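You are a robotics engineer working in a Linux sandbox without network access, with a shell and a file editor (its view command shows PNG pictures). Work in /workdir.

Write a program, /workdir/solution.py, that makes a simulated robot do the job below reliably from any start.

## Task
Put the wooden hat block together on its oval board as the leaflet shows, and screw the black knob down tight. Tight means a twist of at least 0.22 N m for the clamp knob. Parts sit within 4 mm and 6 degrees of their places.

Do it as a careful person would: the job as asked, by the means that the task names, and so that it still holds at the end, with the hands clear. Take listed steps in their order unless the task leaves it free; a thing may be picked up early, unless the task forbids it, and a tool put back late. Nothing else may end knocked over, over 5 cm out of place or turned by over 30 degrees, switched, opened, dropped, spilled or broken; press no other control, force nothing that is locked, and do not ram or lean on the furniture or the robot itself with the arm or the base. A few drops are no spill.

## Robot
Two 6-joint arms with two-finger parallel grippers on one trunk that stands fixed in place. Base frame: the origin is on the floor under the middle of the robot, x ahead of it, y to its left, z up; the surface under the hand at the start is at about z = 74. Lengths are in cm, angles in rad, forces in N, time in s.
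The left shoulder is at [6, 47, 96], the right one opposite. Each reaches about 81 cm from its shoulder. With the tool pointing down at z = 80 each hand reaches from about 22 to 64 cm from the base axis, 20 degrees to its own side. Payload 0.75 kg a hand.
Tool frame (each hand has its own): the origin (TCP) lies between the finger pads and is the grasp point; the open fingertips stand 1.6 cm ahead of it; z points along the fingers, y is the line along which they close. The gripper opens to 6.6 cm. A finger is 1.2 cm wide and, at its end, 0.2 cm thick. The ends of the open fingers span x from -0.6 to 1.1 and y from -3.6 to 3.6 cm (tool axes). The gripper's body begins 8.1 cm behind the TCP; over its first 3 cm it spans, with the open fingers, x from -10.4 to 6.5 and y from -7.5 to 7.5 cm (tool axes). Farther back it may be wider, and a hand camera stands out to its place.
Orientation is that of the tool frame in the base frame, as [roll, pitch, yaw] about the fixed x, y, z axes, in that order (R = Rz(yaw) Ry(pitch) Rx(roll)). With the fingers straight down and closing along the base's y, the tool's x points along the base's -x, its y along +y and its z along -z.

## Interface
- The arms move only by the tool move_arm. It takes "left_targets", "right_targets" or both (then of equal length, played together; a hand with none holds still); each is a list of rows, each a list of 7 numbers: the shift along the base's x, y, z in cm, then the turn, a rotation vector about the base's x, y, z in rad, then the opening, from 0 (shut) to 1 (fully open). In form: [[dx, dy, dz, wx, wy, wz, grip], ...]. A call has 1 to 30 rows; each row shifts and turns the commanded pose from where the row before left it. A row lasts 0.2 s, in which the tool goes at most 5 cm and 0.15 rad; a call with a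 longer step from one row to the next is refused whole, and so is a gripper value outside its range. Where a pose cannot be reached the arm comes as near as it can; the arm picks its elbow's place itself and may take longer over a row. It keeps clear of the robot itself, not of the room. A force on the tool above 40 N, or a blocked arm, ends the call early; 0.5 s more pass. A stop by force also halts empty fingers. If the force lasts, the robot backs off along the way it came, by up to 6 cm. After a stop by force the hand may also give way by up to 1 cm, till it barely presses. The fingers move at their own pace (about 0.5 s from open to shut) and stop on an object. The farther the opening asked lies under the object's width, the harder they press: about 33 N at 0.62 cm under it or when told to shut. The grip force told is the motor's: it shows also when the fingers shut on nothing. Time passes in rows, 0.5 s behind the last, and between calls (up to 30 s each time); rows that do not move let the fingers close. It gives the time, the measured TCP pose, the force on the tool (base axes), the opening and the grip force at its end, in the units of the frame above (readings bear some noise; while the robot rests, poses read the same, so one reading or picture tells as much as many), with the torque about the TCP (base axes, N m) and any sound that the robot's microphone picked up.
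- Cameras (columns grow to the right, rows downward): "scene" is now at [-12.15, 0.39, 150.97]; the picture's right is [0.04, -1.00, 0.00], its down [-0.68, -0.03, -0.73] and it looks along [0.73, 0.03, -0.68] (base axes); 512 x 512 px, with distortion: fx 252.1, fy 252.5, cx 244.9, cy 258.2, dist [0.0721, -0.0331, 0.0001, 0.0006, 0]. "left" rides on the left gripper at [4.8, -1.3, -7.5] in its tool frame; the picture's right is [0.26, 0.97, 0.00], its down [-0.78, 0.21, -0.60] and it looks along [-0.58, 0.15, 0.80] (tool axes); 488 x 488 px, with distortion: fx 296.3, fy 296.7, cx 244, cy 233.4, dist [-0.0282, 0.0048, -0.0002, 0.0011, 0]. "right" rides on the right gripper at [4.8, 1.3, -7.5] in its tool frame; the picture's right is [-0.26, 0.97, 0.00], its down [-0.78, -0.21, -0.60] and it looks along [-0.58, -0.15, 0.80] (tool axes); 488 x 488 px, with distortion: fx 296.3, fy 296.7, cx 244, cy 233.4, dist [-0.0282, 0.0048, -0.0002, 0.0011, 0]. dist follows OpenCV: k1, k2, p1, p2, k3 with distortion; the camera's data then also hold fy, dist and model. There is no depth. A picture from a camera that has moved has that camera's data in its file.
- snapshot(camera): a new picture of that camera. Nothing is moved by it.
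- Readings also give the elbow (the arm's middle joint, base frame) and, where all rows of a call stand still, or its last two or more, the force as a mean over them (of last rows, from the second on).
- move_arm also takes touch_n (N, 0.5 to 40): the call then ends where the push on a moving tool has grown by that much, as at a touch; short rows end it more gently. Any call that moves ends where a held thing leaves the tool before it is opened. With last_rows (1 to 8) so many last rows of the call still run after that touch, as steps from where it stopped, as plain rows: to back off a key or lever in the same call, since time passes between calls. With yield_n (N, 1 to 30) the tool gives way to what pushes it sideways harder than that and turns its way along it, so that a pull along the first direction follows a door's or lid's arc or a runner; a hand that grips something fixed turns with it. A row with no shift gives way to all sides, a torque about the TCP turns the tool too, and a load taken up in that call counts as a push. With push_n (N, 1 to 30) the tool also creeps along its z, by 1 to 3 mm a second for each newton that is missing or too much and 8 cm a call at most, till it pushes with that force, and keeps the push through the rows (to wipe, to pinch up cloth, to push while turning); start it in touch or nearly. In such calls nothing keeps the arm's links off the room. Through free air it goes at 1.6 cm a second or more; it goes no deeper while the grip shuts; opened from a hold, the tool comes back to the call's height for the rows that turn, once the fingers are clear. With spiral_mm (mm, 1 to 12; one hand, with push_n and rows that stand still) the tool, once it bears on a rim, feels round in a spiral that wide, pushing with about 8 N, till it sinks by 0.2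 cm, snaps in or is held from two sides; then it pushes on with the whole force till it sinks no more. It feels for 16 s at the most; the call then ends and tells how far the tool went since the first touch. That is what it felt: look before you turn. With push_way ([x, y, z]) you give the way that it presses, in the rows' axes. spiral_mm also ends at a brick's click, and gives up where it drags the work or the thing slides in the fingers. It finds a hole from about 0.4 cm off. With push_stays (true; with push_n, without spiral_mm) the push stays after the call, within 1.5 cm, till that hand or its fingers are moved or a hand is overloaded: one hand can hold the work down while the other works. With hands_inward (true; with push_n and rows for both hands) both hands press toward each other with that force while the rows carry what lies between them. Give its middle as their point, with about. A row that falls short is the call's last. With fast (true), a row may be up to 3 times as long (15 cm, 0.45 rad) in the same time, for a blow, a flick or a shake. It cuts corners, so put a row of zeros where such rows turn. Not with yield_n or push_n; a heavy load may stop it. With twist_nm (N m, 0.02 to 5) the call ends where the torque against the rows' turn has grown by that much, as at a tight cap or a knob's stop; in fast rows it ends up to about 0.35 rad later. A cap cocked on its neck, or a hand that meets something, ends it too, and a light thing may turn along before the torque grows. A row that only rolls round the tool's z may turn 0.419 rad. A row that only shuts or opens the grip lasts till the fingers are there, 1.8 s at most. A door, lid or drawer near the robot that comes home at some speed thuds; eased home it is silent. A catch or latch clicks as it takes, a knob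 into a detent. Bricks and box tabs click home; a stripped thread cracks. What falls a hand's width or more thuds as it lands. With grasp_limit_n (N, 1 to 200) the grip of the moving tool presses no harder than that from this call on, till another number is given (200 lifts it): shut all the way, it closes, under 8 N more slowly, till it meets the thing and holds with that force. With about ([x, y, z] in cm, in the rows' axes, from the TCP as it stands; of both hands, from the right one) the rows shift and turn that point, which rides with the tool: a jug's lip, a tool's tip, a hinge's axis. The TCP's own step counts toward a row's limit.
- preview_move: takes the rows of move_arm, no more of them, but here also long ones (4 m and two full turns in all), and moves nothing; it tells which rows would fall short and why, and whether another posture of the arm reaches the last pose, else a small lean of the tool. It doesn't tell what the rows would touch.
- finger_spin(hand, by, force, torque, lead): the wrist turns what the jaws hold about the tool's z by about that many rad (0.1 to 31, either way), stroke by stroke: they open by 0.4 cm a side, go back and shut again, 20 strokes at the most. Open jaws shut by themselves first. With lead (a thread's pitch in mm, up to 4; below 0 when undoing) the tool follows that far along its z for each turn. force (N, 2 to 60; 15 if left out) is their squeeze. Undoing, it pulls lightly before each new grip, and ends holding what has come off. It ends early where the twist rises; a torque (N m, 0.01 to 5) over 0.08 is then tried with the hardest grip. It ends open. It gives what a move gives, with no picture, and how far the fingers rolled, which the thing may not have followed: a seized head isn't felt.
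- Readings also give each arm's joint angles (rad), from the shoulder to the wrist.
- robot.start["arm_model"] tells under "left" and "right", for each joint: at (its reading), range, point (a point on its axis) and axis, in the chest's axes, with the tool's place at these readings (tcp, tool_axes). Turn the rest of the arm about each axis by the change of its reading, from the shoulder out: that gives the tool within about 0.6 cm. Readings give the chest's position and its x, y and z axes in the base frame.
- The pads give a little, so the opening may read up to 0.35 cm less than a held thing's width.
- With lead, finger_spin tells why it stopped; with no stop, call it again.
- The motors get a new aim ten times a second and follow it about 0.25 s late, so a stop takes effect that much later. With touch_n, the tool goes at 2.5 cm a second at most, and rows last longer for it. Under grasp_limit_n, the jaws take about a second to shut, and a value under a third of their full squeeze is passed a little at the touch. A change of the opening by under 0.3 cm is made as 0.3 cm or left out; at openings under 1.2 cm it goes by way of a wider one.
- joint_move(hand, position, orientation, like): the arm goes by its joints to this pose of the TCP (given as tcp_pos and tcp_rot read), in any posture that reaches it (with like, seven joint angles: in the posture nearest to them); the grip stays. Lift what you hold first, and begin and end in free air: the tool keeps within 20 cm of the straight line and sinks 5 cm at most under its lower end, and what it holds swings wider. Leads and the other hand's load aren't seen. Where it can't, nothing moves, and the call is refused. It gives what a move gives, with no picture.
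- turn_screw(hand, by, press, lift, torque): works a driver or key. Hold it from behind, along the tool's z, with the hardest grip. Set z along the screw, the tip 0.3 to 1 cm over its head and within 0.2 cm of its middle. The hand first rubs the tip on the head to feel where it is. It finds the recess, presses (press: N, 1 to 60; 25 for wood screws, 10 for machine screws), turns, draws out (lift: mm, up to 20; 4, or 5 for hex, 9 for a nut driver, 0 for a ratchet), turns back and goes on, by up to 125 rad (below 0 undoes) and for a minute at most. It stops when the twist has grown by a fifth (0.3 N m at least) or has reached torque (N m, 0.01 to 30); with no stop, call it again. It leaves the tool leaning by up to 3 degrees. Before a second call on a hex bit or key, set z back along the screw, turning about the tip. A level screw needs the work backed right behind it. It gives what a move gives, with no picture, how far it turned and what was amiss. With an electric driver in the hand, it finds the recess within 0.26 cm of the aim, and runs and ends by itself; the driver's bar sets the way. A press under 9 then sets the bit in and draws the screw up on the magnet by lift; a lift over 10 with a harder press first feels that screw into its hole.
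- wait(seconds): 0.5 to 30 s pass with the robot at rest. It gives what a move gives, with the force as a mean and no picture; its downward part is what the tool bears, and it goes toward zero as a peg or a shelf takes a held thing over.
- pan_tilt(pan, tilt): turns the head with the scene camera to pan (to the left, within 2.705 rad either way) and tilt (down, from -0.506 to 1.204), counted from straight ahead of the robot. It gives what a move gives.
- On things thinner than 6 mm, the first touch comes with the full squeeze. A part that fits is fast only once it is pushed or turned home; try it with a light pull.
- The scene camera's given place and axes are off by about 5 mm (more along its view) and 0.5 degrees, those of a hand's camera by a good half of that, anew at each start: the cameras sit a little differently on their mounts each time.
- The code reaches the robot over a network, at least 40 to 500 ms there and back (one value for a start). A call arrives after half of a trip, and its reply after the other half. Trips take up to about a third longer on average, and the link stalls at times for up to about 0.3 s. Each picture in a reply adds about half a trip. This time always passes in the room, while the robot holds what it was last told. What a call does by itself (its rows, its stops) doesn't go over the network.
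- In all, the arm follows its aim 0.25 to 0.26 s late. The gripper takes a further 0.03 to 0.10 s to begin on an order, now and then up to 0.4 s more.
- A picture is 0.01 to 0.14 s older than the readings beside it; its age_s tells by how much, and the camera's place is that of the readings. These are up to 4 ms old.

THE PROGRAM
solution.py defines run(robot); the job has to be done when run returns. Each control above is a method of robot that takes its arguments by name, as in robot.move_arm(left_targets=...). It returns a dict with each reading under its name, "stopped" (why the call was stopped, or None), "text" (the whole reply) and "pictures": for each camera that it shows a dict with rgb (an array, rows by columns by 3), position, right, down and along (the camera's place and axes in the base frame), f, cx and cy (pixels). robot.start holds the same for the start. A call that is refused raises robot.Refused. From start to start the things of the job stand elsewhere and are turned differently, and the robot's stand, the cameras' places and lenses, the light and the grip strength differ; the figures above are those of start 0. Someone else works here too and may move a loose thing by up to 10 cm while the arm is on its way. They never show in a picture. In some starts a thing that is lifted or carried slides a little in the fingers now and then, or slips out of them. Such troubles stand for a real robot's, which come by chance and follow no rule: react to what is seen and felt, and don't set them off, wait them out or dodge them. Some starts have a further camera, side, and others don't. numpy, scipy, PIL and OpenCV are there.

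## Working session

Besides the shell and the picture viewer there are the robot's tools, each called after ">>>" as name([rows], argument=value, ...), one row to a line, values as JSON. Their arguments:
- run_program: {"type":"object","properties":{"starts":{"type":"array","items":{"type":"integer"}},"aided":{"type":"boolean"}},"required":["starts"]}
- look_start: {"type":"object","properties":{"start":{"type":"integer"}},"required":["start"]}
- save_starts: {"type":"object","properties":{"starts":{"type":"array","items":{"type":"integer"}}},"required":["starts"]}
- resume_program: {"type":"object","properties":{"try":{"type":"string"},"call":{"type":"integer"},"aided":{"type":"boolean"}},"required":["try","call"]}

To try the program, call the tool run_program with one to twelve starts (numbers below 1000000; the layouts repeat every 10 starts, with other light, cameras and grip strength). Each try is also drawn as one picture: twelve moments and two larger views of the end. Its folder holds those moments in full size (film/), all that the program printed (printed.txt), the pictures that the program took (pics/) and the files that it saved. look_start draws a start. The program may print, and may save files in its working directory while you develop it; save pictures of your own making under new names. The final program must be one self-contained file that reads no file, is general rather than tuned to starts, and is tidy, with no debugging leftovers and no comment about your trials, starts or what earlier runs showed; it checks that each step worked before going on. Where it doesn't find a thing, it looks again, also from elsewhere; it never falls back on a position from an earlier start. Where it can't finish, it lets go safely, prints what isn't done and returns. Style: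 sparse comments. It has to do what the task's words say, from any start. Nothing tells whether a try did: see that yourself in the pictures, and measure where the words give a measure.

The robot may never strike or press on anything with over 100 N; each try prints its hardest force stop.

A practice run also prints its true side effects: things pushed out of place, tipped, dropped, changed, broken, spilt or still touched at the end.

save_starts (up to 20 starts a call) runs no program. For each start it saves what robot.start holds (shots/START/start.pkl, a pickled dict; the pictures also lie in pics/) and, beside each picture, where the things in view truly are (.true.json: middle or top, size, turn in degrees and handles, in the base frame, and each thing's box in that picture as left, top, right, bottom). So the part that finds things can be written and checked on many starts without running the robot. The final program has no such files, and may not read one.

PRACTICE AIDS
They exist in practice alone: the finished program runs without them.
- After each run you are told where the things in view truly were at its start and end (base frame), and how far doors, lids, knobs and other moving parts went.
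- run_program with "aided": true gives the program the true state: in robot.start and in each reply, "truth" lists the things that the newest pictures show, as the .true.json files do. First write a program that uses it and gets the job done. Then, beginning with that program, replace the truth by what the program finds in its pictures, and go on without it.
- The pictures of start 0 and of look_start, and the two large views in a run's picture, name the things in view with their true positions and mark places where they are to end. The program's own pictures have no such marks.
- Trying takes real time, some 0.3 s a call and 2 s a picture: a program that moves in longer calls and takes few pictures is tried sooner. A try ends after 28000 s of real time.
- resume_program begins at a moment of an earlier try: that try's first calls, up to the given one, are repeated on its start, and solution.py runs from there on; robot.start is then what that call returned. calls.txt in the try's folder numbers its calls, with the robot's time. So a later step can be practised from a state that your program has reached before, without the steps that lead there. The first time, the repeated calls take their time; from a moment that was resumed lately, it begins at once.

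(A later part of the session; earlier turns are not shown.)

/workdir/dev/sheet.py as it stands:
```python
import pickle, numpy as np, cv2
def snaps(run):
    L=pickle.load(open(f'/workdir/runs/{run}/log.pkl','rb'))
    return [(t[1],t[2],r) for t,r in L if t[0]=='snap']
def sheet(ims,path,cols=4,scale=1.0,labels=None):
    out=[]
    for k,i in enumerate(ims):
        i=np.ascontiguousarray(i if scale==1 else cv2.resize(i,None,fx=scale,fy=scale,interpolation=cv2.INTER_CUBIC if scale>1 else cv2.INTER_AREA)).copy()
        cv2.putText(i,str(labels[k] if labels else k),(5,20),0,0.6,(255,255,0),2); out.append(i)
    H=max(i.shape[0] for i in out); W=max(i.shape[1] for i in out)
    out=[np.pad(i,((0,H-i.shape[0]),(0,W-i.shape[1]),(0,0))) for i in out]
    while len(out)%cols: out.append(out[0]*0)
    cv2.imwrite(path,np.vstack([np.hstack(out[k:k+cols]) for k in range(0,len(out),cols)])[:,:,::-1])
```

View /tmp/a.png

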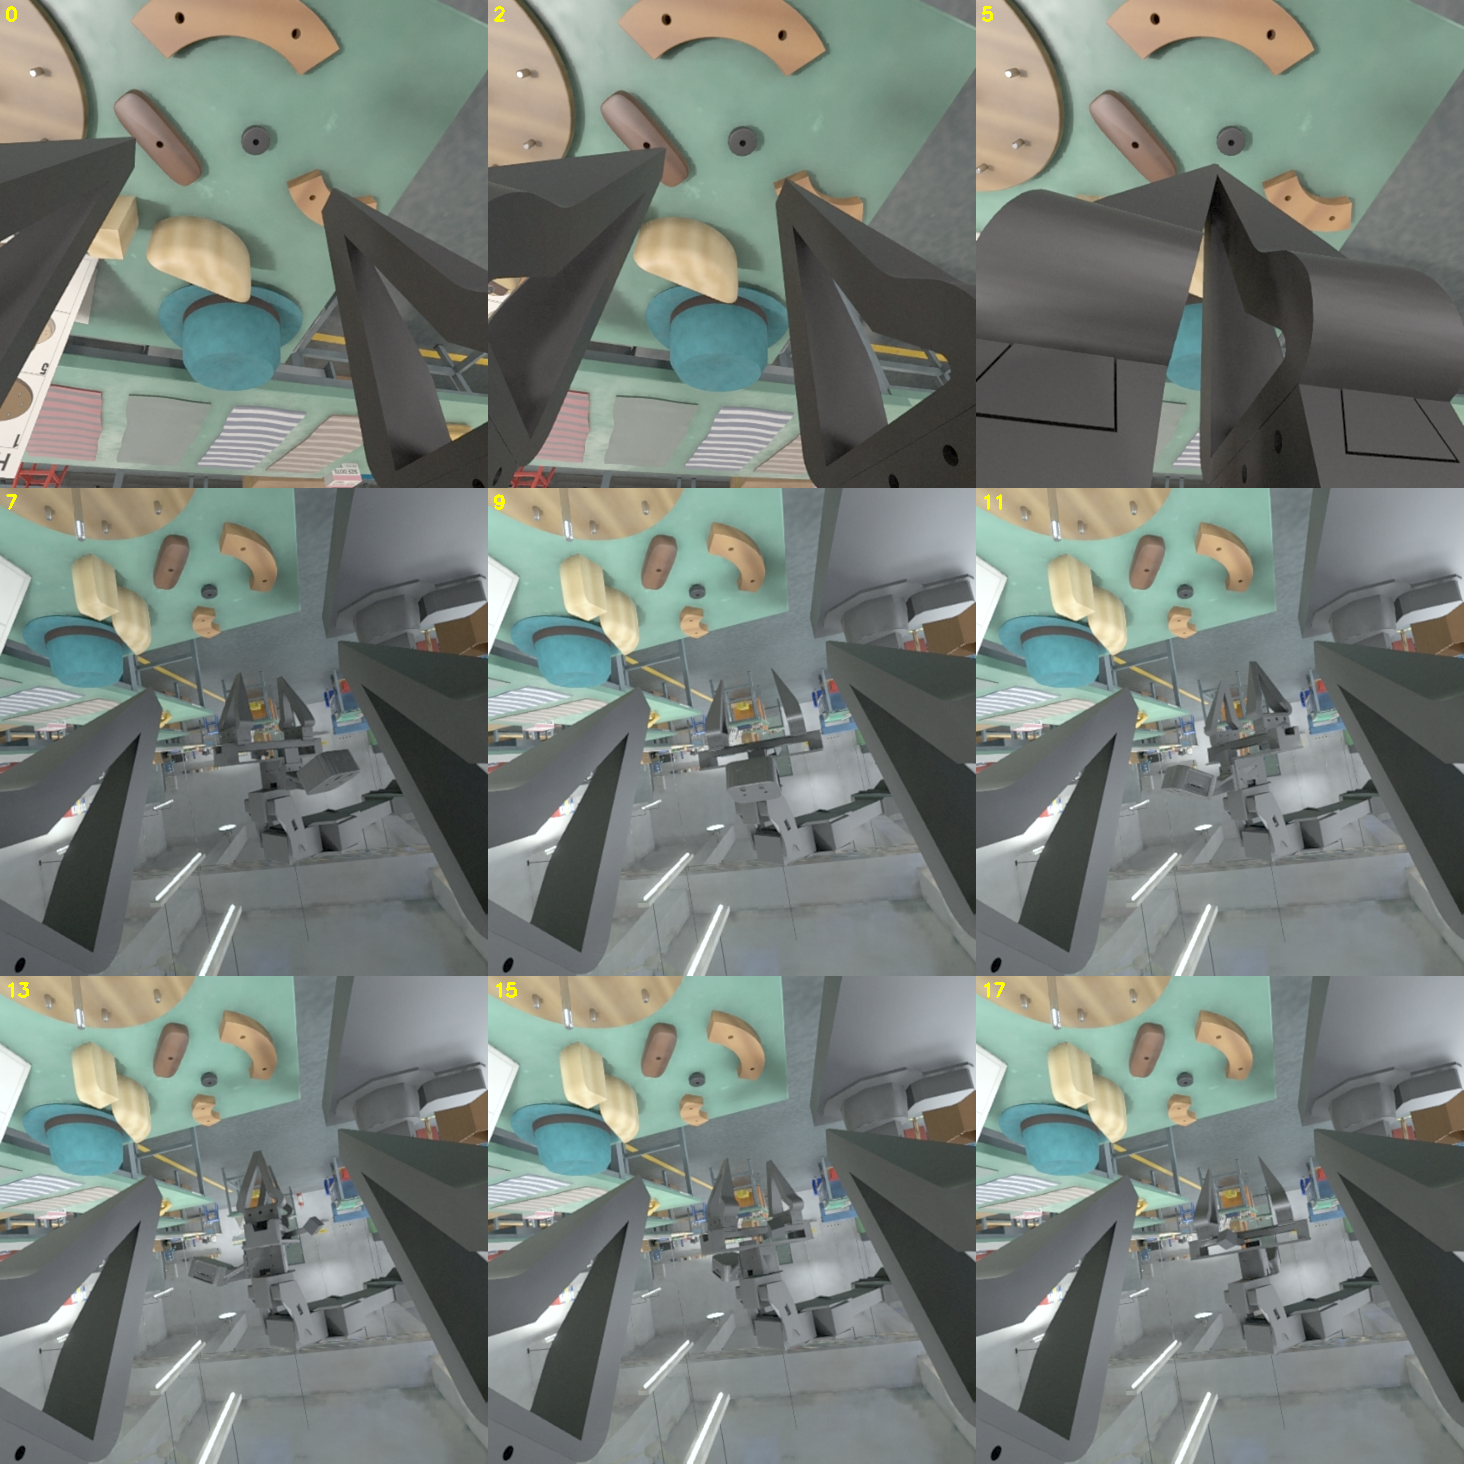

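```bash
cd /workdir; cat > dev/vis.py <<'EOF'
import cv2
import numpy as np
from scipy.spatial import ConvexHull
from scipy.spatial.transform import Rotation

UP = np.array([0.0, 0.0, 1.0])


def rot(w):
    return cv2.Rodrigues(np.asarray(w, float))[0]


def turn_of(R):
    return Rotation.from_matrix(R).as_rotvec()


def rz(a):
    c, s = np.cos(a), np.sin(a)
    return np.array([[c, -s, 0], [s, c, 0], [0, 0, 1.0]])


def ry(a):
    c, s = np.cos(a), np.sin(a)
    return np.array([[c, 0, s], [0, 1.0, 0], [-s, 0, c]])


def frame(R=None, p=(0, 0, 0)):
    T = np.eye(4)
    if R is not None:
        T[:3, :3] = R
    T[:3, 3] = p
    return T


def inv(T):
    return frame(T[:3, :3].T, -T[:3, :3].T @ T[:3, 3])


def apply(T, P):
    return np.asarray(P) @ T[:3, :3].T + T[:3, 3]


def nudge(T, d):
    return frame(rot(d[3:]) @ T[:3, :3], T[:3, 3] + d[:3])


def gap(A, B):
    return np.r_[A[:3, 3] - B[:3, 3], turn_of(A[:3, :3] @ B[:3, :3].T)]


def unit(v):
    return v / (np.linalg.norm(v, axis=-1, keepdims=True) + 1e-12)


def yaw_of(T):
    return np.arctan2(T[1, 0], T[0, 0])


def level(xy, z):
    xy = np.asarray(xy, float)
    return np.c_[xy, np.full(len(xy), z)]


def oval(a, b, t):
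    return np.c_[a * np.cos(t), b * np.sin(t)]


def circle(r, at=(0, 0), n=16):
    return oval(r, r, np.arange(n) * 2 * np.pi / n) + at


class Shape:
    """Edges to match against pictures, and convex solids for hiding and collision."""

    def __init__(self):
        self.points, self.edges, self.solids, self.count = [], [], [], 0

    def _add(self, V, pairs, n1, n2, tag, crease=None):
        if crease is None:
            crease = np.sum(n1 * n2, 1) < 0.85
        self.edges.append(np.c_[np.asarray(pairs) + self.count, n1, n2, crease, np.full(len(pairs), tag)])
        self.points.append(V)
        self.count += len(V)

    def solid(self, V):
        hull = ConvexHull(V)
        planes = hull.equations[np.unique(hull.equations.round(4), axis=0, return_index=True)[1]]
        V = V[hull.vertices]
        mid = (V.min(0) + V.max(0)) / 2
        self.solids.append((planes, V, mid, np.linalg.norm(V - mid, axis=1).max()))
        return hull

    def convex(self, V, tag=0):
        hull = self.solid(V)
        face, corner = np.nonzero(hull.neighbors > np.arange(len(hull.neighbors))[:, None])
        pairs = np.c_[hull.simplices[face, (corner + 1) % 3], hull.simplices[face, (corner + 2) % 3]]
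        n1, n2 = hull.equations[face, :3], hull.equations[hull.neighbors[face, corner], :3]
        keep = np.sum(n1 * n2, 1) < 1 - 1e-7
        self._add(V, pairs[keep], n1[keep], n2[keep], tag)

    def prism(self, xy, z0, z1):
        n = len(xy)
        i = np.arange(n)
        j = (i + 1) % n
        d = xy[j] - xy
        side = unit(level(np.c_[d[:, 1], -d[:, 0]], 0))
        up = np.tile(UP, (n, 1))
        pairs = np.r_[np.c_[i, j], np.c_[i + n, j + n], np.c_[j, j + n]]
        self._add(np.r_[level(xy, z0), level(xy, z1)], pairs, np.r_[side, side, side], np.r_[-up, up, side[j]], 0)

    def hole(self, at, r, z, facing=1):
        i = np.arange(24)
        up = np.tile(UP * facing, (24, 1))
        self._add(level(circle(r, at, 24), z), np.c_[i, (i + 1) % 24], up, up, HOLE, np.ones(24))

    def done(self):
        self.V, E = np.vstack(self.points), np.vstack(self.edges)
        a, b = E[:, 0].astype(int), E[:, 1].astype(int)
        cuts = np.ceil(np.linalg.norm(self.V[a] - self.V[b], axis=1) / 1.0 + 1e-6).astype(int)
        k = np.repeat(np.arange(len(E)), cuts)
        step = np.arange(len(k)) - np.repeat(np.cumsum(cuts) - cuts, cuts)
        self.a, self.b, self.f0, self.f1 = a[k], b[k], step / cuts[k], (step + 1) / cuts[k]
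        d = self.V[self.b] - self.V[self.a]
        self.A, self.B = self.V[self.a] + d * self.f0[:, None], self.V[self.a] + d * self.f1[:, None]
        self.n1, self.n2, self.crease, self.tag = E[k, 2:5], E[k, 5:8], E[k, 8] > 0, E[k, 9].astype(int)
        return self


WOOD, HOLE, STEEL, BLACK = 0, 1, 2, 3


class Shot:
    def __init__(self, pic):
        self.rgb = pic["rgb"]
        self.img = cv2.GaussianBlur(self.rgb.astype(np.float32), (0, 0), 0.6)
        self.f = np.array([pic["f"], pic.get("fy", pic["f"])])
        self.c = np.array([pic["cx"], pic["cy"]])
        self.dist = np.asarray(pic.get("dist", np.zeros(5)), float)
        u, _, vt = np.linalg.svd(np.c_[pic["right"], pic["down"], pic["along"]])
        self.read = frame(u @ vt, pic["position"])
        self.T = self.read.copy()
        self.size = np.array(self.rgb.shape[1::-1])

    def pixels(self, P):
        z = np.maximum(P[..., 2], 0.05)
        x, y = np.clip(P[..., 0] / z, -1.6, 1.6), np.clip(P[..., 1] / z, -1.6, 1.6)
        k1, k2, p1, p2, k3 = self.dist
        r = np.minimum(x * x + y * y, 2.4)
        g = 1 + r * (k1 + r * (k2 + r * k3))
        u = x * g + 2 * p1 * x * y + p2 * (r + 2 * x * x)
        v = y * g + 2 * p2 * x * y + p1 * (r + 2 * y * y)
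        return np.stack([u, v], -1) * self.f + self.c

    def project(self, P):
        return self.pixels(apply(inv(self.T), P))

    def rays(self, uv):
        K = np.array([[self.f[0], 0, self.c[0]], [0, self.f[1], self.c[1]], [0, 0, 1]])
        xy = cv2.undistortPoints(np.asarray(uv, float).reshape(-1, 1, 2), K, self.dist)[:, 0]
        return level(xy, 1.0)

    def inside(self, uv, margin):
        return np.all((uv > margin) & (uv < self.size - 1 - margin), axis=-1)


def hidden(P, shape, T, grow):
    """Which camera-frame points lie behind a shape that has the pose T in the camera's frame."""
    back = inv(T)
    eye, Q = back[:3, 3], apply(back, P)
    D = Q - eye
    dd = np.sum(D * D, 1)
    out = np.zeros(len(P), bool)
    for planes, _, mid, radius in shape.solids:
        t = np.clip(D @ (mid - eye) / dd, 0, 1)
        near = np.nonzero(~out & (np.linalg.norm(eye + D * t[:, None] - mid, axis=1) < radius + grow + 0.1))[0]
        if len(near):
            room = -(planes[:, :3] @ eye + planes[:, 3] - grow)
            rate = D[near] @ planes[:, :3].T
            t = room / np.where(np.abs(rate) < 1e-9, 1e-9, rate)
            enter = np.where(rate < -1e-9, t, 0).max(1)
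            leave = np.where(rate >= -1e-9, t, 1).min(1)
            out[near] = np.maximum(enter, 0) < np.minimum(leave, 1)
    return out


def contour(shot, shape, T, others=(), spacing=4.0):
    """Evenly spaced points on the visible edges of a shape, with their outward picture normals."""
    view = inv(T)[:3, 3] - shape.A
    s1, s2 = np.sum(unit(view) * shape.n1, 1), np.sum(unit(view) * shape.n2, 1)
    rim = (s1 > 0) != (s2 > 0)
    k = np.nonzero(rim | (shape.crease & (s1 > 0) & (s2 > 0)))[0]
    A, B = apply(T, shape.A[k]), apply(T, shape.B[k])
    a, b = shot.pixels(A), shot.pixels(B)
    ok = (np.minimum(A[:, 2], B[:, 2]) > 1.0) & (shot.inside(a, 0) | shot.inside(b, 0))
    length = np.linalg.norm(b - a, axis=1) * ok * np.where(shape.tag[k] == WOOD, 1, 1.5)
    total = np.r_[0, np.cumsum(length)]
    at = np.arange(spacing / 2, total[-1], spacing)
    i = np.searchsorted(total, at) - 1
    f = ((at - total[i]) / length[i])[:, None]
    P, tangent, k = A[i] + (B[i] - A[i]) * f, unit(b[i] - a[i]), k[i]
    uv = shot.pixels(P)
    keep = shot.inside(uv, 4) & ~hidden(P, shape, T, -0.04)
    for other, pose, grow in others:
        keep[keep] = ~hidden(P[keep], other, pose, grow)
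    P, uv, tangent, k, f = P[keep], uv[keep], tangent[keep], k[keep], f[keep, 0]
    normal = np.c_[tangent[:, 1], -tangent[:, 0]]
    out = (shape.n1[k] + shape.n2[k]) @ T[:3, :3].T
    normal *= np.where(np.sum((shot.pixels(P + 0.01 * out) - uv) * normal, 1) < 0, -1, 1)[:, None]
    return dict(P=P, uv=uv, n=normal, rim=rim[k], tag=shape.tag[k], k=k, f=f, slant=np.minimum(s1, s2)[k])


def candidates(shot, c, reach):
    """Per contour point: offsets of the likeliest picture edges along its normal, and their merit."""
    uv, n = c["uv"], c["n"]
    d = np.arange(-reach - 4, reach + 5, dtype=np.float32)
    along = np.c_[-n[:, 1], n[:, 0]] * np.where(c["tag"] == WOOD, 1.3, 0.6)[:, None]
    line = uv[:, None] + d[None, :, None] * n[:, None]
    prof = 0
    for s in (-2, -1, 0, 1, 2):
        q = (line + s * along[:, None]).astype(np.float32)
        prof = prof + cv2.remap(shot.img, q[..., 0], q[..., 1], cv2.INTER_LINEAR, borderMode=cv2.BORDER_REPLICATE) / 5
    g = prof[:, 2:] - prof[:, :-2]
    base = cv2.blur(prof, (7, 1))[:, 1:-1] + 6
    size = np.linalg.norm(base, axis=2)
    light = np.sum(g * base, 2) / size
    power = np.sqrt(light ** 2 + 9 * np.maximum(np.sum(g * g, 2) - light ** 2, 0))
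    mid, lo, hi = power[:, 3:-3], power[:, 2:-4], power[:, 4:-2]
    peak = (mid > lo) & (mid >= hi)
    shift = 0.5 * (lo - hi) / np.minimum(lo - 2 * mid + hi, -1e-6)
    sharp = np.maximum(mid - 0.7 * np.minimum(power[:, :-6], power[:, 6:]), 0) / (size[:, 3:-3] + 60)
    merit = peak * sharp ** 2 / (sharp ** 2 + 0.06 ** 2)
    inner = prof[:, 2:-6]
    red = (inner[..., 0] - inner[..., 1]) / (inner[..., 0] + inner[..., 1] + 20)
    wooden = (c["tag"] == WOOD)[:, None]
    merit *= np.where(wooden, np.clip((red + 0.09) / 0.07, 0.05, 1), 1)
    best = np.argsort(-merit, axis=1)[:, :5]
    pick = lambda v: np.take_along_axis(v, best, 1)
    return pick(d[4:-4] + np.clip(shift, -0.5, 0.5)), pick(merit)


def match(offsets, merit, at, sigma):
    """Soft choice among the candidates near the predicted offset: aim and trust per point."""
    w = merit * np.exp(-0.5 * ((offsets - at[:, None]) / sigma) ** 2)
    total = w.sum(1)
    w2 = w * w
    return (w2 * offsets).sum(1) / (w2.sum(1) + 1e-12), total / (total + 0.25)


def slopes(shot, P, n):
    """How far each point moves along its picture normal for a shift in the camera's frame."""
    uv = shot.pixels(P)
    return np.stack([np.sum((shot.pixels(P + 1e-3 * e) - uv) * n, 1) for e in np.eye(3)], 1) * 1e3
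EOF
cat > dev/shapes.py <<'EOF'
from vis import *
G = dict(ba=15.2, bb=13.7, bt=1.6, plx=6.0, ply=9.0, psx=11.0, psy=4.0, pr=0.4, ph=1.8, pc=0.1, rr=0.36, rt=0.4, rh=13.5,
         lao=14.1, lbo=12.6, lai=9.35, lbi=7.85, lto=0.69, lti=0.69, lhx=6.0, lhy=9.0, hr=0.47, bh=2.2,
         sao=14.1, sbo=12.6, sai=9.35, sbi=7.85, sto=0.68, sti=0.68, shx=11.0, shy=4.0,
         ca=9.2, cb=7.65, cy=2.45, cw=1.8, chh=1.8, ct=0.0, ch=9.2,
         ea=9.2, eb=7.65, ex=3.8, ey=2.4, eh=8.4, ew=1.8, ehh=1.8, et=0.0,
         mx=3.8, my=2.4, mh=8.4, mc=0.3, mcz=0.6, mr=0.45, mtx=0.0,
         da=6.6, db=2.35, dn=4.0, dw=1.1, dh=2.0, dr=0.45, dm=2.5,
         kr=1.8, kh=2.0, kc=0.15, khr=0.4)

def pins_of(g):
    return np.array([(sx*g['plx'], sy*g['ply']) for sx in (1,-1) for sy in (1,-1)]+[(sx*g['psx'], sy*g['psy']) for sx in (1,-1) for sy in (1,-1)])

def board(g):
    s=Shape(); xy=oval(g['ba'],g['bb'],np.arange(96)*2*np.pi/96)
    s.prism(xy,0,g['bt']); s.solid(np.r_[level(xy[::2],0),level(xy[::2],g['bt'])])
    for p in pins_of(g):
        z=g['bt']+g['ph']
        s.convex(np.r_[level(circle(g['pr'],p),g['bt']),level(circle(g['pr'],p),z-2*g['pc']),level(circle(g['pr']-g['pc'],p),z)],STEEL)
    s.convex(np.r_[level(circle(g['rr']),g['bt']),level(circle(g['rr']),12.3)],STEEL)
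    s.convex(np.r_[level(circle(g['rt']),12.3),level(circle(g['rt']),g['rh']-.08),level(circle(g['rt']-.08),g['rh'])],STEEL)
    return s.done()

def brim(g,k):
    s=Shape(); ao,bo,ai,bi,to,ti=[g[k+n] for n in ('ao','bo','ai','bi','to','ti')]
    if k=='l':
        O=oval(ao,bo,np.linspace(-np.pi+to,-to,33)); I=oval(ai,bi,np.linspace(-np.pi+ti,-ti,33)); H=np.array([(g['lhx'],-g['lhy']),(-g['lhx'],-g['lhy'])]); c=np.array([0,-8.8])
    else:
        O=oval(ao,bo,np.linspace(-to,to,33)); I=oval(ai,bi,np.linspace(-ti,ti,33)); H=np.array([(g['shx'],g['shy']),(g['shx'],-g['shy'])]); c=np.array([10.65,0])
    O=O-c; I=I-c; H=H-c
    s.prism(np.r_[O,I[::-1]],0,g['bh'])
    for h in H: s.hole(h,g['hr'],g['bh'])
    for i in range(0,32,4):
        q=np.r_[O[i:i+5:2],I[i:i+5:4]]; s.solid(np.r_[level(q,0),level(q,g['bh'])])
    return s.done()

def side(g):
    s=Shape(); V=[]
    for z,d in [(0,0)]+[(g['ch']-g['chh']*(1-np.sin(u)),g['cw']*(1-np.cos(u))) for u in np.linspace(0,np.pi/2,8)]:
        d+=g['ct']*z/9.2; a,b=g['ca']-d,g['cb']-d; t=np.arcsin(g['cy']/b)
        V.append(level(oval(a,b,np.linspace(-np.pi+t,-t,25))+[0,5.05],z))
    s.convex(np.vstack(V)); return s.done()

def end(g):
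    s=Shape(); V=[]
    top=np.arcsin(1-(9.2-g['eh'])/g['ehh'])
    for z,d in [(0,0)]+[(9.2-g['ehh']*(1-np.sin(u)),g['ew']*(1-np.cos(u))) for u in np.linspace(0,top,4)]:
        d+=g['et']*z/9.2; a,b=g['ea']-d,g['eb']-d; t=np.arcsin(g['ey']/b)
        V.append(level(oval(a,b,np.linspace(-t,t,7))-[6.5,0],z))
    for z in (0,g['eh']): V.append(level(np.array([(g['ex'],g['ey']),(g['ex'],-g['ey'])])-[6.5,0],z))
    s.convex(np.vstack(V)); return s.done()

def centre(g):
    s=Shape(); q=np.array([(1,1),(-1,1),(-1,-1),(1,-1.)])
    s.convex(np.r_[level(q*[g['mx']-g['mc']-g['mtx'],g['my']-g['mc']],0),level(q*[g['mx']-g['mtx'],g['my']],g['mcz']),level(q*[g['mx'],g['my']],g['mh'])])
    s.hole((0,0),g['mr'],g['mh']); return s.done()

def bar(g):
    s=Shape(); t=(np.arange(40)+.5)*2*np.pi/40
    xy=np.c_[g['da']*np.sign(np.cos(t))*np.abs(np.cos(t))**(2/g['dn']),g['db']*np.sign(np.sin(t))*np.abs(np.sin(t))**(2/g['dn'])]
    V=[level(xy,0)]+[level(xy*k,g['dw']+(g['dh']-g['dw'])*(1-k**g['dm'])) for k in (1,.9,.75,.55,.3)]
    s.convex(np.vstack(V)); s.hole((0,0),g['dr'],g['dh']); return s.done()

def knob(g):
    s=Shape(); r,c=g['kr'],g['kc']
    s.convex(np.r_[level(circle(r,n=24),0),level(circle(r,n=24),g['kh']-c),level(circle(r-c,n=24),g['kh'])],BLACK); s.hole((0,0),g['khr'],g['kh']); return s.done()

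BUILD=dict(board=board,long=lambda g:brim(g,'l'),short=lambda g:brim(g,'s'),side=side,end=end,centre=centre,bar=bar,knob=knob)
NAMES={'block board':'board','long brim piece':'long','short brim piece':'short','crown side piece':'side','crown end piece':'end','centre block':'centre','dark crease bar':'bar','clamp knob':'knob'}
EOF
cat > /tmp/f.py <<'EOF'
import sys; sys.path.insert(0,'dev')
from sheet import *; from vis import *
np.set_printoptions(precision=2,suppress=True)
S=snaps('005_start4')
def tool(r,h): return frame(Rotation.from_euler('xyz',r[h+'_tcp_rot']).as_matrix(),r[h+'_tcp_pos'])
c,t,r=S[0]; sh=Shot(r['pictures'][c]); M=inv(tool(r,c))@sh.T; print(M)
def on(uv,y):
    d=sh.rays(uv)@M[:3,:3].T; return M[:3,3]+d*((y-M[1,3])/d[:,1])[:,None]
print(on([(134,138),(134,166),(0,410),(0,228)],-3.3))
print(on([(334,188),(322,203),(372,460),(385,487),(440,285),(487,295)],3.3))
print(on([(302,180),(290,194),(322,460),(385,262),(432,254)],2.0))
ims=[(255*(S[k][2]['pictures']['left']['rgb']/255.)**0.6).astype(np.uint8) for k in (1,3)]
r=[(255*(S[k][2]['pictures']['right']['rgb'][150:390,160:400]/255.)**0.7).astype(np.uint8) for k in (9,13,17)]
sheet([cv2.resize(i,(720,720),interpolation=cv2.INTER_CUBIC) for i in r],'/tmp/a.png',3)
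EOF
python3 /tmp/f.py
```

```text
[[ 0.26 -0.78 -0.58  4.81]
 [ 0.97  0.21  0.15 -1.32]
 [ 0.   -0.6   0.8  -7.47]
 [ 0.    0.    0.    1.  ]]
[[ 1.8  -3.3  -0.34]
 [ 0.99 -3.3  -0.21]
 [ 0.17 -3.3  -5.87]
 [ 2.5  -3.3  -5.05]]
[[ 0.59  3.3   2.49]
 [-0.32  3.3   2.87]
 [-1.87  3.3  -5.35]
 [-1.7   3.3  -5.85]
 [ 1.82  3.3  -3.6 ]
 [ 2.38  3.3  -4.34]]
[[ 0.6   2.    2.45]
 [-0.42  2.    3.18]
 [-1.65  2.   -5.49]
 [ 2.04  2.   -3.57]
 [ 2.84  2.   -4.25]]
```

View /tmp/a.png

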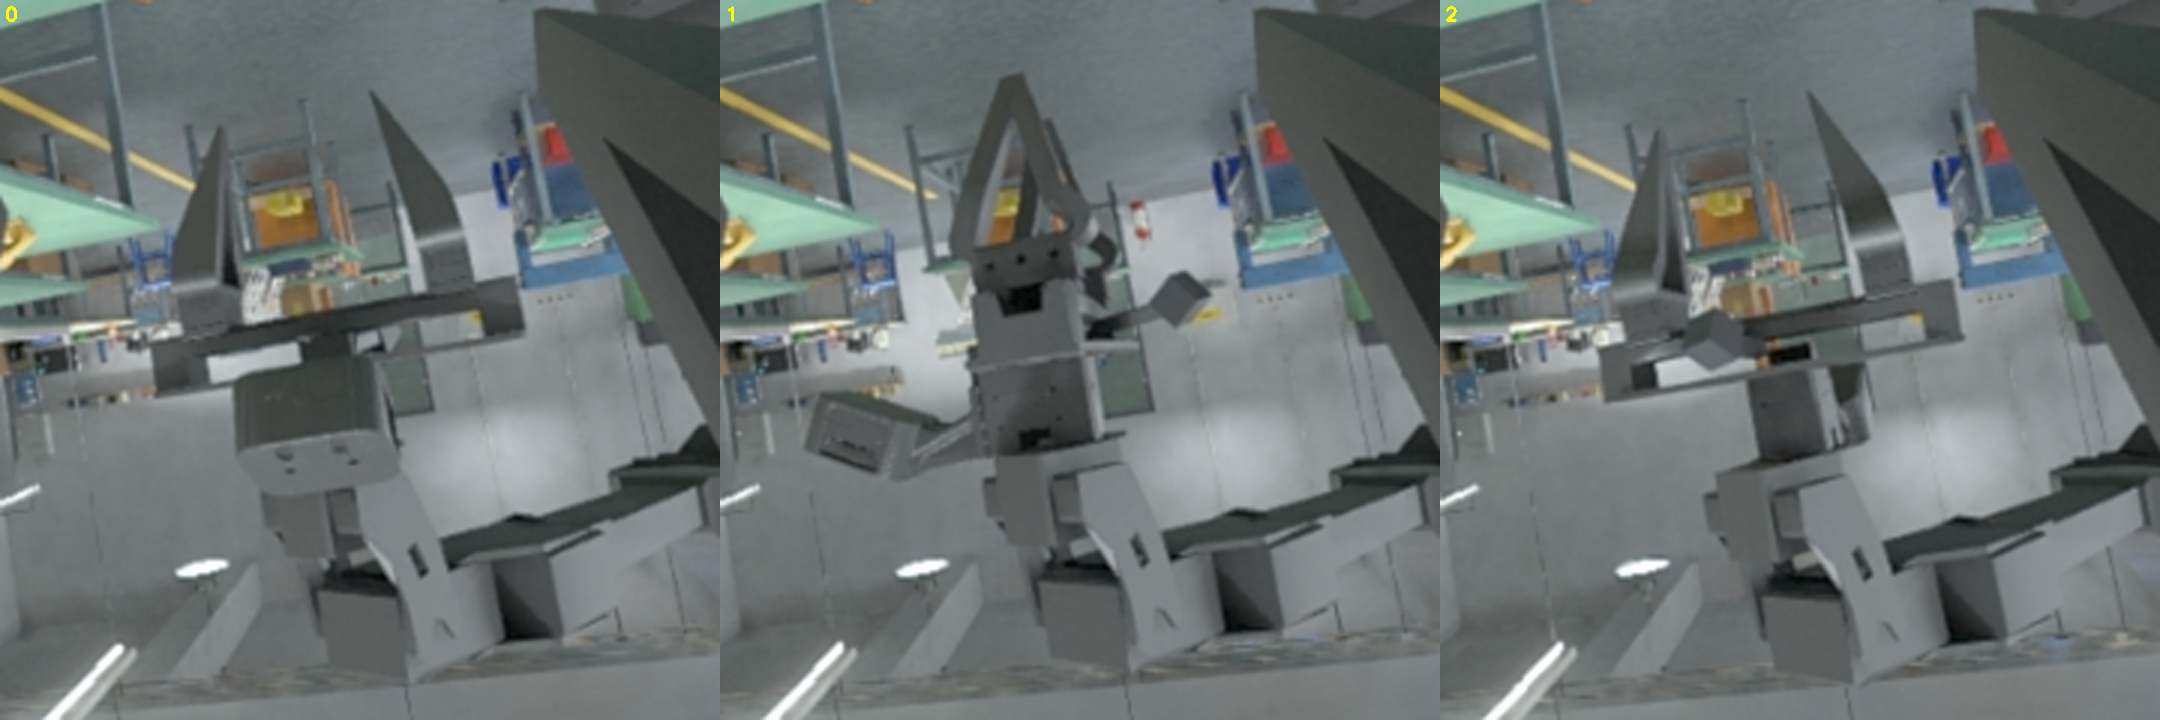

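```bash
cd /workdir; cat >> dev/shapes.py <<'EOF'

G.update(f0a=-0.35,f0b=0.85,f0z=1.6,f0t=0.2,f1a=-1.4,f1b=2.0,f1z=-3.0,f1o=2.1,f2a=-2.2,f2b=3.2,f2z=-5.3,f2o=2.6,fi=0.09,f3a=-2.0,f3b=2.3,f3z=-8.1)
def finger(g,sg):
    s=Shape(); V=[]
    for z,a,b,o in ((g['f0z'],g['f0a'],g['f0b'],g['f0t']),(g['f1z'],g['f1a'],g['f1b'],g['f1o']),(g['f2z'],g['f2a'],g['f2b'],g['f2o']),(g['f3z'],g['f3a'],g['f3b'],g['f2o']+.3)):
        V+=[(x,sg*y,z) for x in (a,b) for y in ((g['f0z']-z)*g['fi'],o)]
    s.convex(np.array(V),BLACK); return s.done()
BUILD.update({'f+':lambda g:finger(g,1),'f-':lambda g:finger(g,-1)})
EOF
cat > dev/tools.py <<'EOF'
import sys; sys.path.insert(0,'/workdir/dev')
from sheet import *; from vis import *; import shapes
np.set_printoptions(precision=3,suppress=True,linewidth=200)
def tool(r,h): return frame(Rotation.from_euler('xyz',r[h+'_tcp_rot']).as_matrix(),r[h+'_tcp_pos'])
def truth_poses(things):
    return [(shapes.NAMES[t['name']],frame(rz(np.radians(t['yaw'])),[t['centre'][0],t['centre'][1],t['foot_top_z'][0]])) for t in things if t['name'] in shapes.NAMES]
def draw(shot,cs,scale=2,gamma=0.8,crop=None):
    im=cv2.resize((255*(shot.rgb/255.)**gamma).astype(np.uint8),None,fx=scale,fy=scale,interpolation=cv2.INTER_CUBIC)
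    for c in cs:
        w=c.get('w',np.ones(len(c['uv'])))
        for p,t in zip(c['uv'],w):
            q=((p+.5)*scale-.5)*16
            cv2.circle(im,(int(q[0]),int(q[1])),16,(255,0,0) if t<0.4 else (0,255,255),-1,cv2.LINE_AA,4)
    if crop: im=im[crop[1]*scale:crop[3]*scale,crop[0]*scale:crop[2]*scale]
    return im
EOF
cat > /tmp/f.py <<'EOF'
from tools import *
S=snaps('005_start4')
ims=[]
for k in (0,1,2,3,4,5):
    c,t,r=S[k]; sh=Shot(r['pictures'][c]); M=inv(tool(r,c))@sh.T; w=r[c+'_grip_width']
    M[:3,3]+=[-0.3,0.45,0]
    cs=[contour(sh,shapes.finger(shapes.G,sg),inv(M)@frame(None,[0,sg*w/2,0]),spacing=3) for sg in (1,-1)]
    ims.append(draw(sh,cs,1,0.5))
sheet(ims,'/tmp/a.png',3,1.3)
EOF
PYTHONPATH=dev python3 /tmp/f.py
```

```text
Traceback (most recent call last):
  File "/tmp/f.py", line 1, in <module>
    from tools import *
  File "/workdir/dev/tools.py", line 2, in <module>
    from sheet import *; from vis import *; import shapes
    ^^^^^^^^^^^^^^^^^^^
  File "/workdir/dev/sheet.py", line 1, in <module>
    import pickle, numpy as np, cv2
ModuleNotFoundError: No module named 'cv2'
```

View /tmp/a.png

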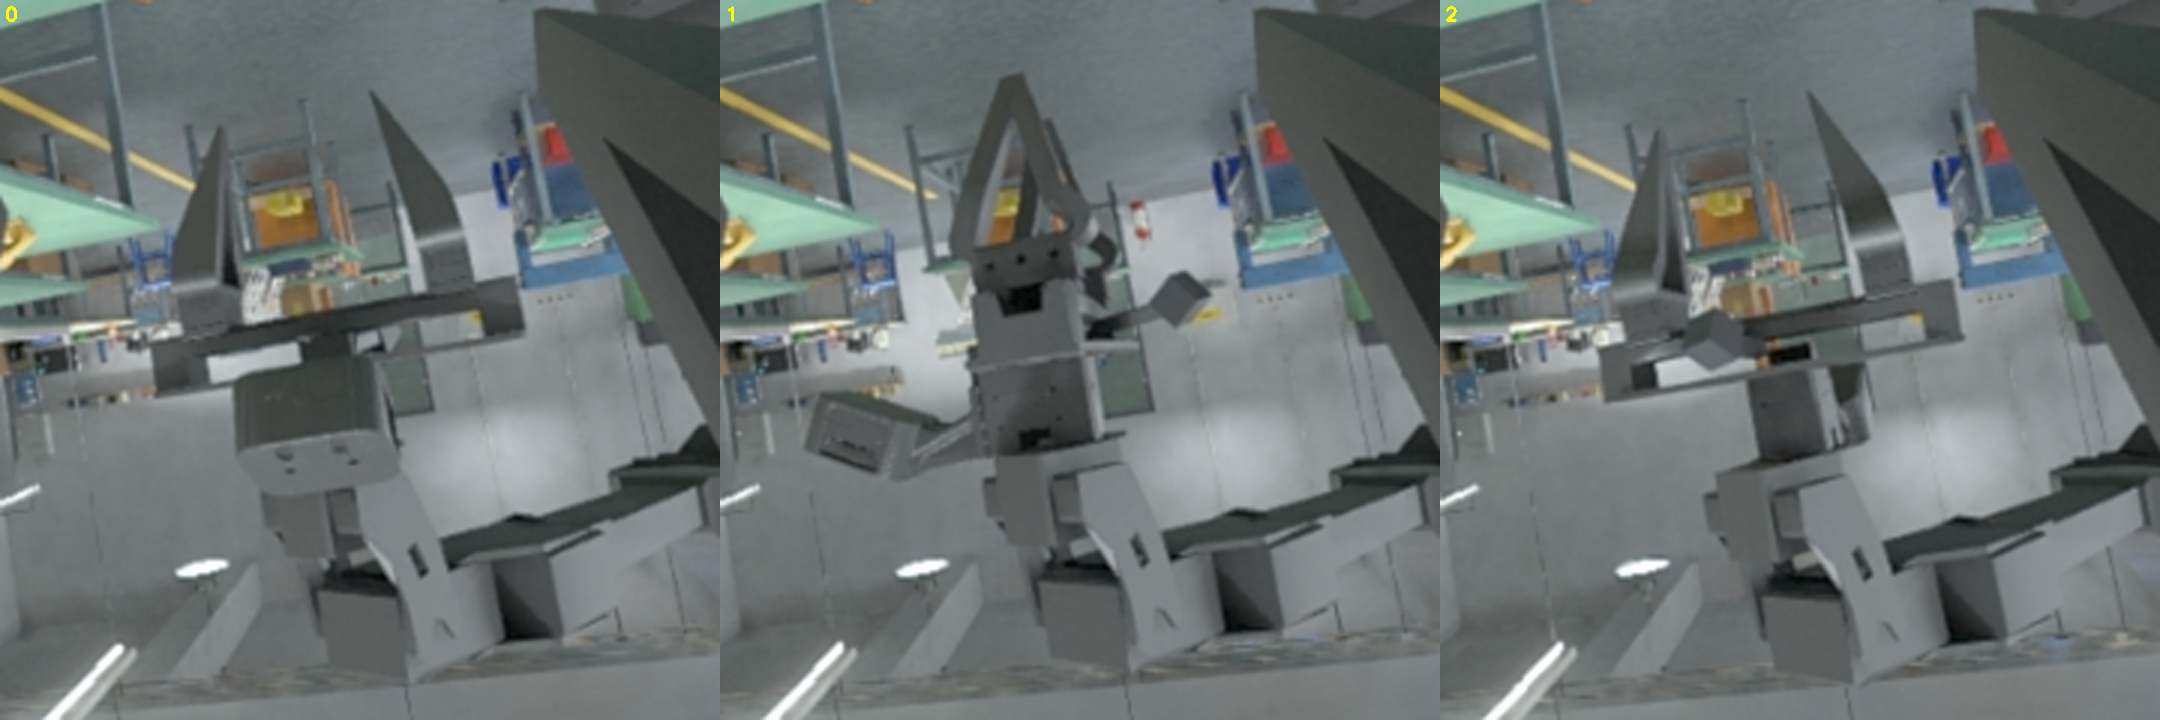

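```bash
cd /workdir; cat > dev/ba.py <<'EOF'
from tools import *
import scipy.sparse as sp, scipy.sparse.linalg as spl
class BA:
    """views: dict(shot, cam=key, items=[(kind, key, local)], occl=[(kind,key,local,grow)]); poses[key]; key None = camera frame fixed"""
    def __init__(s,g,free,views,poses,priors,gsig=None,extra=None):
        s.g,s.free,s.views,s.poses,s.priors=g,free,views,poses,priors; s.g0=dict(g); s.gsig=gsig or {}; s.extra=extra
    def T(s,v,key,local):
        if key[0]=='mount': return inv(s.poses[key])@local
        return inv(s.poses[v['cam']])@s.poses[key]@local
    def step(s,reach,sigmas,spacing=4,shape=True,verbose=True):
        kinds={k for v in s.views for k,*_ in v['items']+v['occl']}
        SH={k:shapes.BUILD[k](s.g) for k in kinds}
        free=s.free if shape else []
        dV={k:{} for k in kinds}
        for n in free:
            g=dict(s.g); g[n]+=1e-4
            for k in {k for v in s.views for k,*_ in v['items']}:
                if s.owner(n,k):
                    d=(shapes.BUILD[k](g).V-SH[k].V)/1e-4
                    if np.abs(d).max()>1e-6: dV[k][n]=d
        idx={key:len(free)+6*i for i,key in enumerate(s.poses)}; N=len(free)+6*len(s.poses)
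        Js,O,M,meta=[],[],[],[]
        for v in s.views:
            v['cs']=[]
            for i,(kind,key,local) in enumerate(v['items']):
                T=s.T(v,key,local)
                others=[(SH[k2],s.T(v,key2,l2),0.1) for j,(k2,key2,l2) in enumerate(v['items']) if j!=i]+[(SH[k2],s.T(v,key2,l2),gr) for k2,key2,l2,gr in v['occl']]
                c=contour(v['shot'],SH[kind],T,others,spacing)
                if 'filter' in v and len(c['uv']):
                    m=v['filter'](c,kind,T); c={a:b[m] for a,b in c.items()}
                if len(c['uv'])<3: continue
                o,m=candidates(v['shot'],c,reach); S=slopes(v['shot'],c['P'],c['n'])
                J=np.zeros((len(S),N))
                sh=SH[kind]; k=c['k']; f=(sh.f0[k]+(sh.f1[k]-sh.f0[k])*c['f'])[:,None]
                for n,d in dV[kind].items(): J[:,free.index(n)]=np.sum(S*((d[sh.a[k]]*(1-f)+d[sh.b[k]]*f)@T[:3,:3].T),1)
                C=s.poses[key if key[0]=='mount' else v['cam']]; W=apply(C,c['P']); Sw=S@C[:3,:3].T
                ck=idx[key if key[0]=='mount' else v['cam']]
                J[:,ck:ck+6]=-np.c_[Sw,np.cross(W-C[:3,3],Sw)]
                if key[0]!='mount': J[:,idx[key]:idx[key]+6]=np.c_[Sw,np.cross(W-s.poses[key][:3,3],Sw)]
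                Js.append(sp.csr_matrix(J)); O.append(o); M.append(m); c['kind']=kind; v['cs'].append(c); meta.append(c)
        J=sp.vstack(Js).tocsr(); O=np.vstack(O); M=np.vstack(M)
        pw=np.zeros(N); pe=np.zeros(N)
        for i,n in enumerate(free): pw[i]=1/s.gsig.get(n,0.5)**2; pe[i]=s.g0[n]-s.g[n]
        for key,i in idx.items(): pw[i:i+6]=1/np.asarray(s.priors[key][1])**2; pe[i:i+6]=gap(s.priors[key][0],s.poses[key])
        H0=np.diag(pw); b0=pw*pe
        if s.extra and shape:
            r0=np.array(s.extra(s.g)); Je=np.zeros((len(r0),N))
            for i,n in enumerate(free):
                g=dict(s.g); g[n]+=1e-4; Je[:,i]=(np.array(s.extra(g))-r0)/1e-4
            H0=H0+Je.T@Je; b0=b0-Je.T@r0
        x=np.zeros(N)
        for sg in sigmas:
            aim,w=match(O,M,J@x,sg); ww=w/(sg*sg)/2
            H=(J.T@sp.diags(ww)@J).toarray()+H0
            x=np.linalg.solve(H,J.T@(ww*aim)+b0)
        res=aim-J@x; s.sd=np.sqrt(np.diag(np.linalg.inv(H)))
        at=0
        for c in meta: n=len(c['uv']); c['w']=w[at:at+n]; c['res']=res[at:at+n]; at+=n
        for i,n in enumerate(free): s.g[n]+=x[i]
        for key,i in idx.items(): s.poses[key]=nudge(s.poses[key],x[i:i+6])
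        if verbose: print('n',len(w),'inl',(w>.4).mean().round(3),'rms',np.sqrt((w*res**2).sum()/w.sum()).round(3))
    def owner(s,n,k):
        if k in('f+','f-'): return n[0]=='f'
        if k=='board': return n in('ba','bb','bt') or n[0] in 'pr'
        if k in('long','short'): return n[0]==k[0] or n in('hr','bh')
        return n[0]==dict(side='c',end='e',centre='m',bar='d',knob='k')[k]
    def show(s): print({n:(round(float(s.g[n]),3),round(float(s.sd[i]),3)) for i,n in enumerate(s.free)})
def fingers(run,hand,w): return [('f+',('mount',run,hand),frame(None,[0,w/2,0])),('f-',('mount',run,hand),frame(None,[0,-w/2,0]))]
EOF
cat > dev/cal_f.py <<'EOF'
from ba import *
views=[];poses={};priors={}
def filt(c,kind,T): return c['rim']&(apply(inv(T),c['P'])[:,2]>-5.5)
def add(run,h,r,init):
    sh=Shot(r['pictures'][h]); M=inv(tool(r,h))@sh.T; key=('mount',run,h)
    if key not in poses: priors[key]=(M.copy(),[.3]*3+[.005]*3); M[:3,3]+=init; poses[key]=M
    views.append(dict(shot=sh,cam=None,items=fingers(run,h,r[h+'_grip_width']),occl=[],filter=filt))
S=snaps('005_start4')
for k in (0,1,2,3): add(4,'left',S[k][2],[-0.3,0.45,0])
for i in range(10):
    r=pickle.load(open(f'shots/{i}/start.pkl','rb'))
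    for h in ('left','right'): add(i,h,r,[0,0,0])
g=dict(shapes.G)
b=BA(g,['f0a','f0b','f0t','f1a','f1b','f1o','f1z','f2a','f2b','f2o','fi'],views,poses,priors,dict(f0t=.05,fi=.05))
b.step(30,[20,14,10],shape=False); b.step(20,[10,7,5]); b.step(12,[6,4,3]); b.step(8,[3,2,1.5]); b.step(6,[2,1.5,1]); b.step(6,[1.5,1]); b.show()
for k in poses: print(k,gap(poses[k],priors[k][0]))
sheet([draw(v['shot'],v['cs'],1,.5) for v in views[:9]],'/tmp/a.png',3,1.2)
EOF
python3 dev/cal_f.py
```

```text
n 8360 inl 0.991 rms 3.142
n 8333 inl 0.998 rms 0.891
n 8428 inl 0.998 rms 0.42
n 8363 inl 0.799 rms 0.664
n 8341 inl 0.769 rms 0.489
n 8333 inl 0.778 rms 0.483
{'f0a': (-0.187, 0.061), 'f0b': (0.771, 0.061), 'f0t': (-0.013, 0.026), 'f1a': (-1.4, 0.5), 'f1b': (2.0, 0.5), 'f1o': (2.1, 0.5), 'f1z': (-3.0, 0.5), 'f2a': (-2.621, 0.063), 'f2b': (2.601, 0.068), 'f2o': (3.54, 0.153), 'fi': (0.096, 0.001)}
('mount', 4, 'left') [-0.203  0.436 -0.044 -0.004  0.001 -0.001]
('mount', 0, 'left') [ 0.177  0.008 -0.111  0.002  0.002  0.001]
('mount', 0, 'right') [ 0.177 -0.109 -0.15  -0.003 -0.     0.001]
('mount', 1, 'left') [-0.192  0.012 -0.131  0.004 -0.005 -0.001]
('mount', 1, 'right') [ 0.058  0.026  0.315  0.001 -0.     0.002]
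('mount', 2, 'left') [-0.067 -0.19   0.111 -0.002  0.001  0.003]
('mount', 2, 'right') [ 0.127 -0.13  -0.148  0.    -0.002  0.002]
('mount', 3, 'left') [-0.155 -0.224 -0.12   0.001 -0.005 -0.005]
('mount', 3, 'right') [-0.12  -0.123 -0.009 -0.001 -0.006  0.004]
('mount', 4, 'right') [ 0.337  0.002 -0.217 -0.     0.001  0.   ]
('mount', 5, 'left') [-0.006 -0.157  0.174 -0.003 -0.003 -0.   ]
('mount', 5, 'right') [-0.348  0.156  0.314  0.    -0.001  0.004]
('mount', 6, 'left') [ 0.24  -0.039 -0.308 -0.001  0.001  0.001]
('mount', 6, 'right') [-0.493 -0.042  0.748 -0.005 -0.006  0.004]
('mount', 7, 'left') [-0.092 -0.016  0.004  0.001  0.003 -0.003]
('mount', 7, 'right') [-0.254 -0.284  0.06  -0.001 -0.003  0.001]
('mount', 8, 'left') [ 0.091 -0.109 -0.621 -0.005 -0.    -0.006]
('mount', 8, 'right') [-0.088  0.159 -0.224 -0.007  0.002  0.004]
('mount', 9, 'left') [-0.351 -0.11   0.328  0.003 -0.002 -0.001]
('mount', 9, 'right') [-0.112  0.027 -0.309 -0.002 -0.001  0.005]
```

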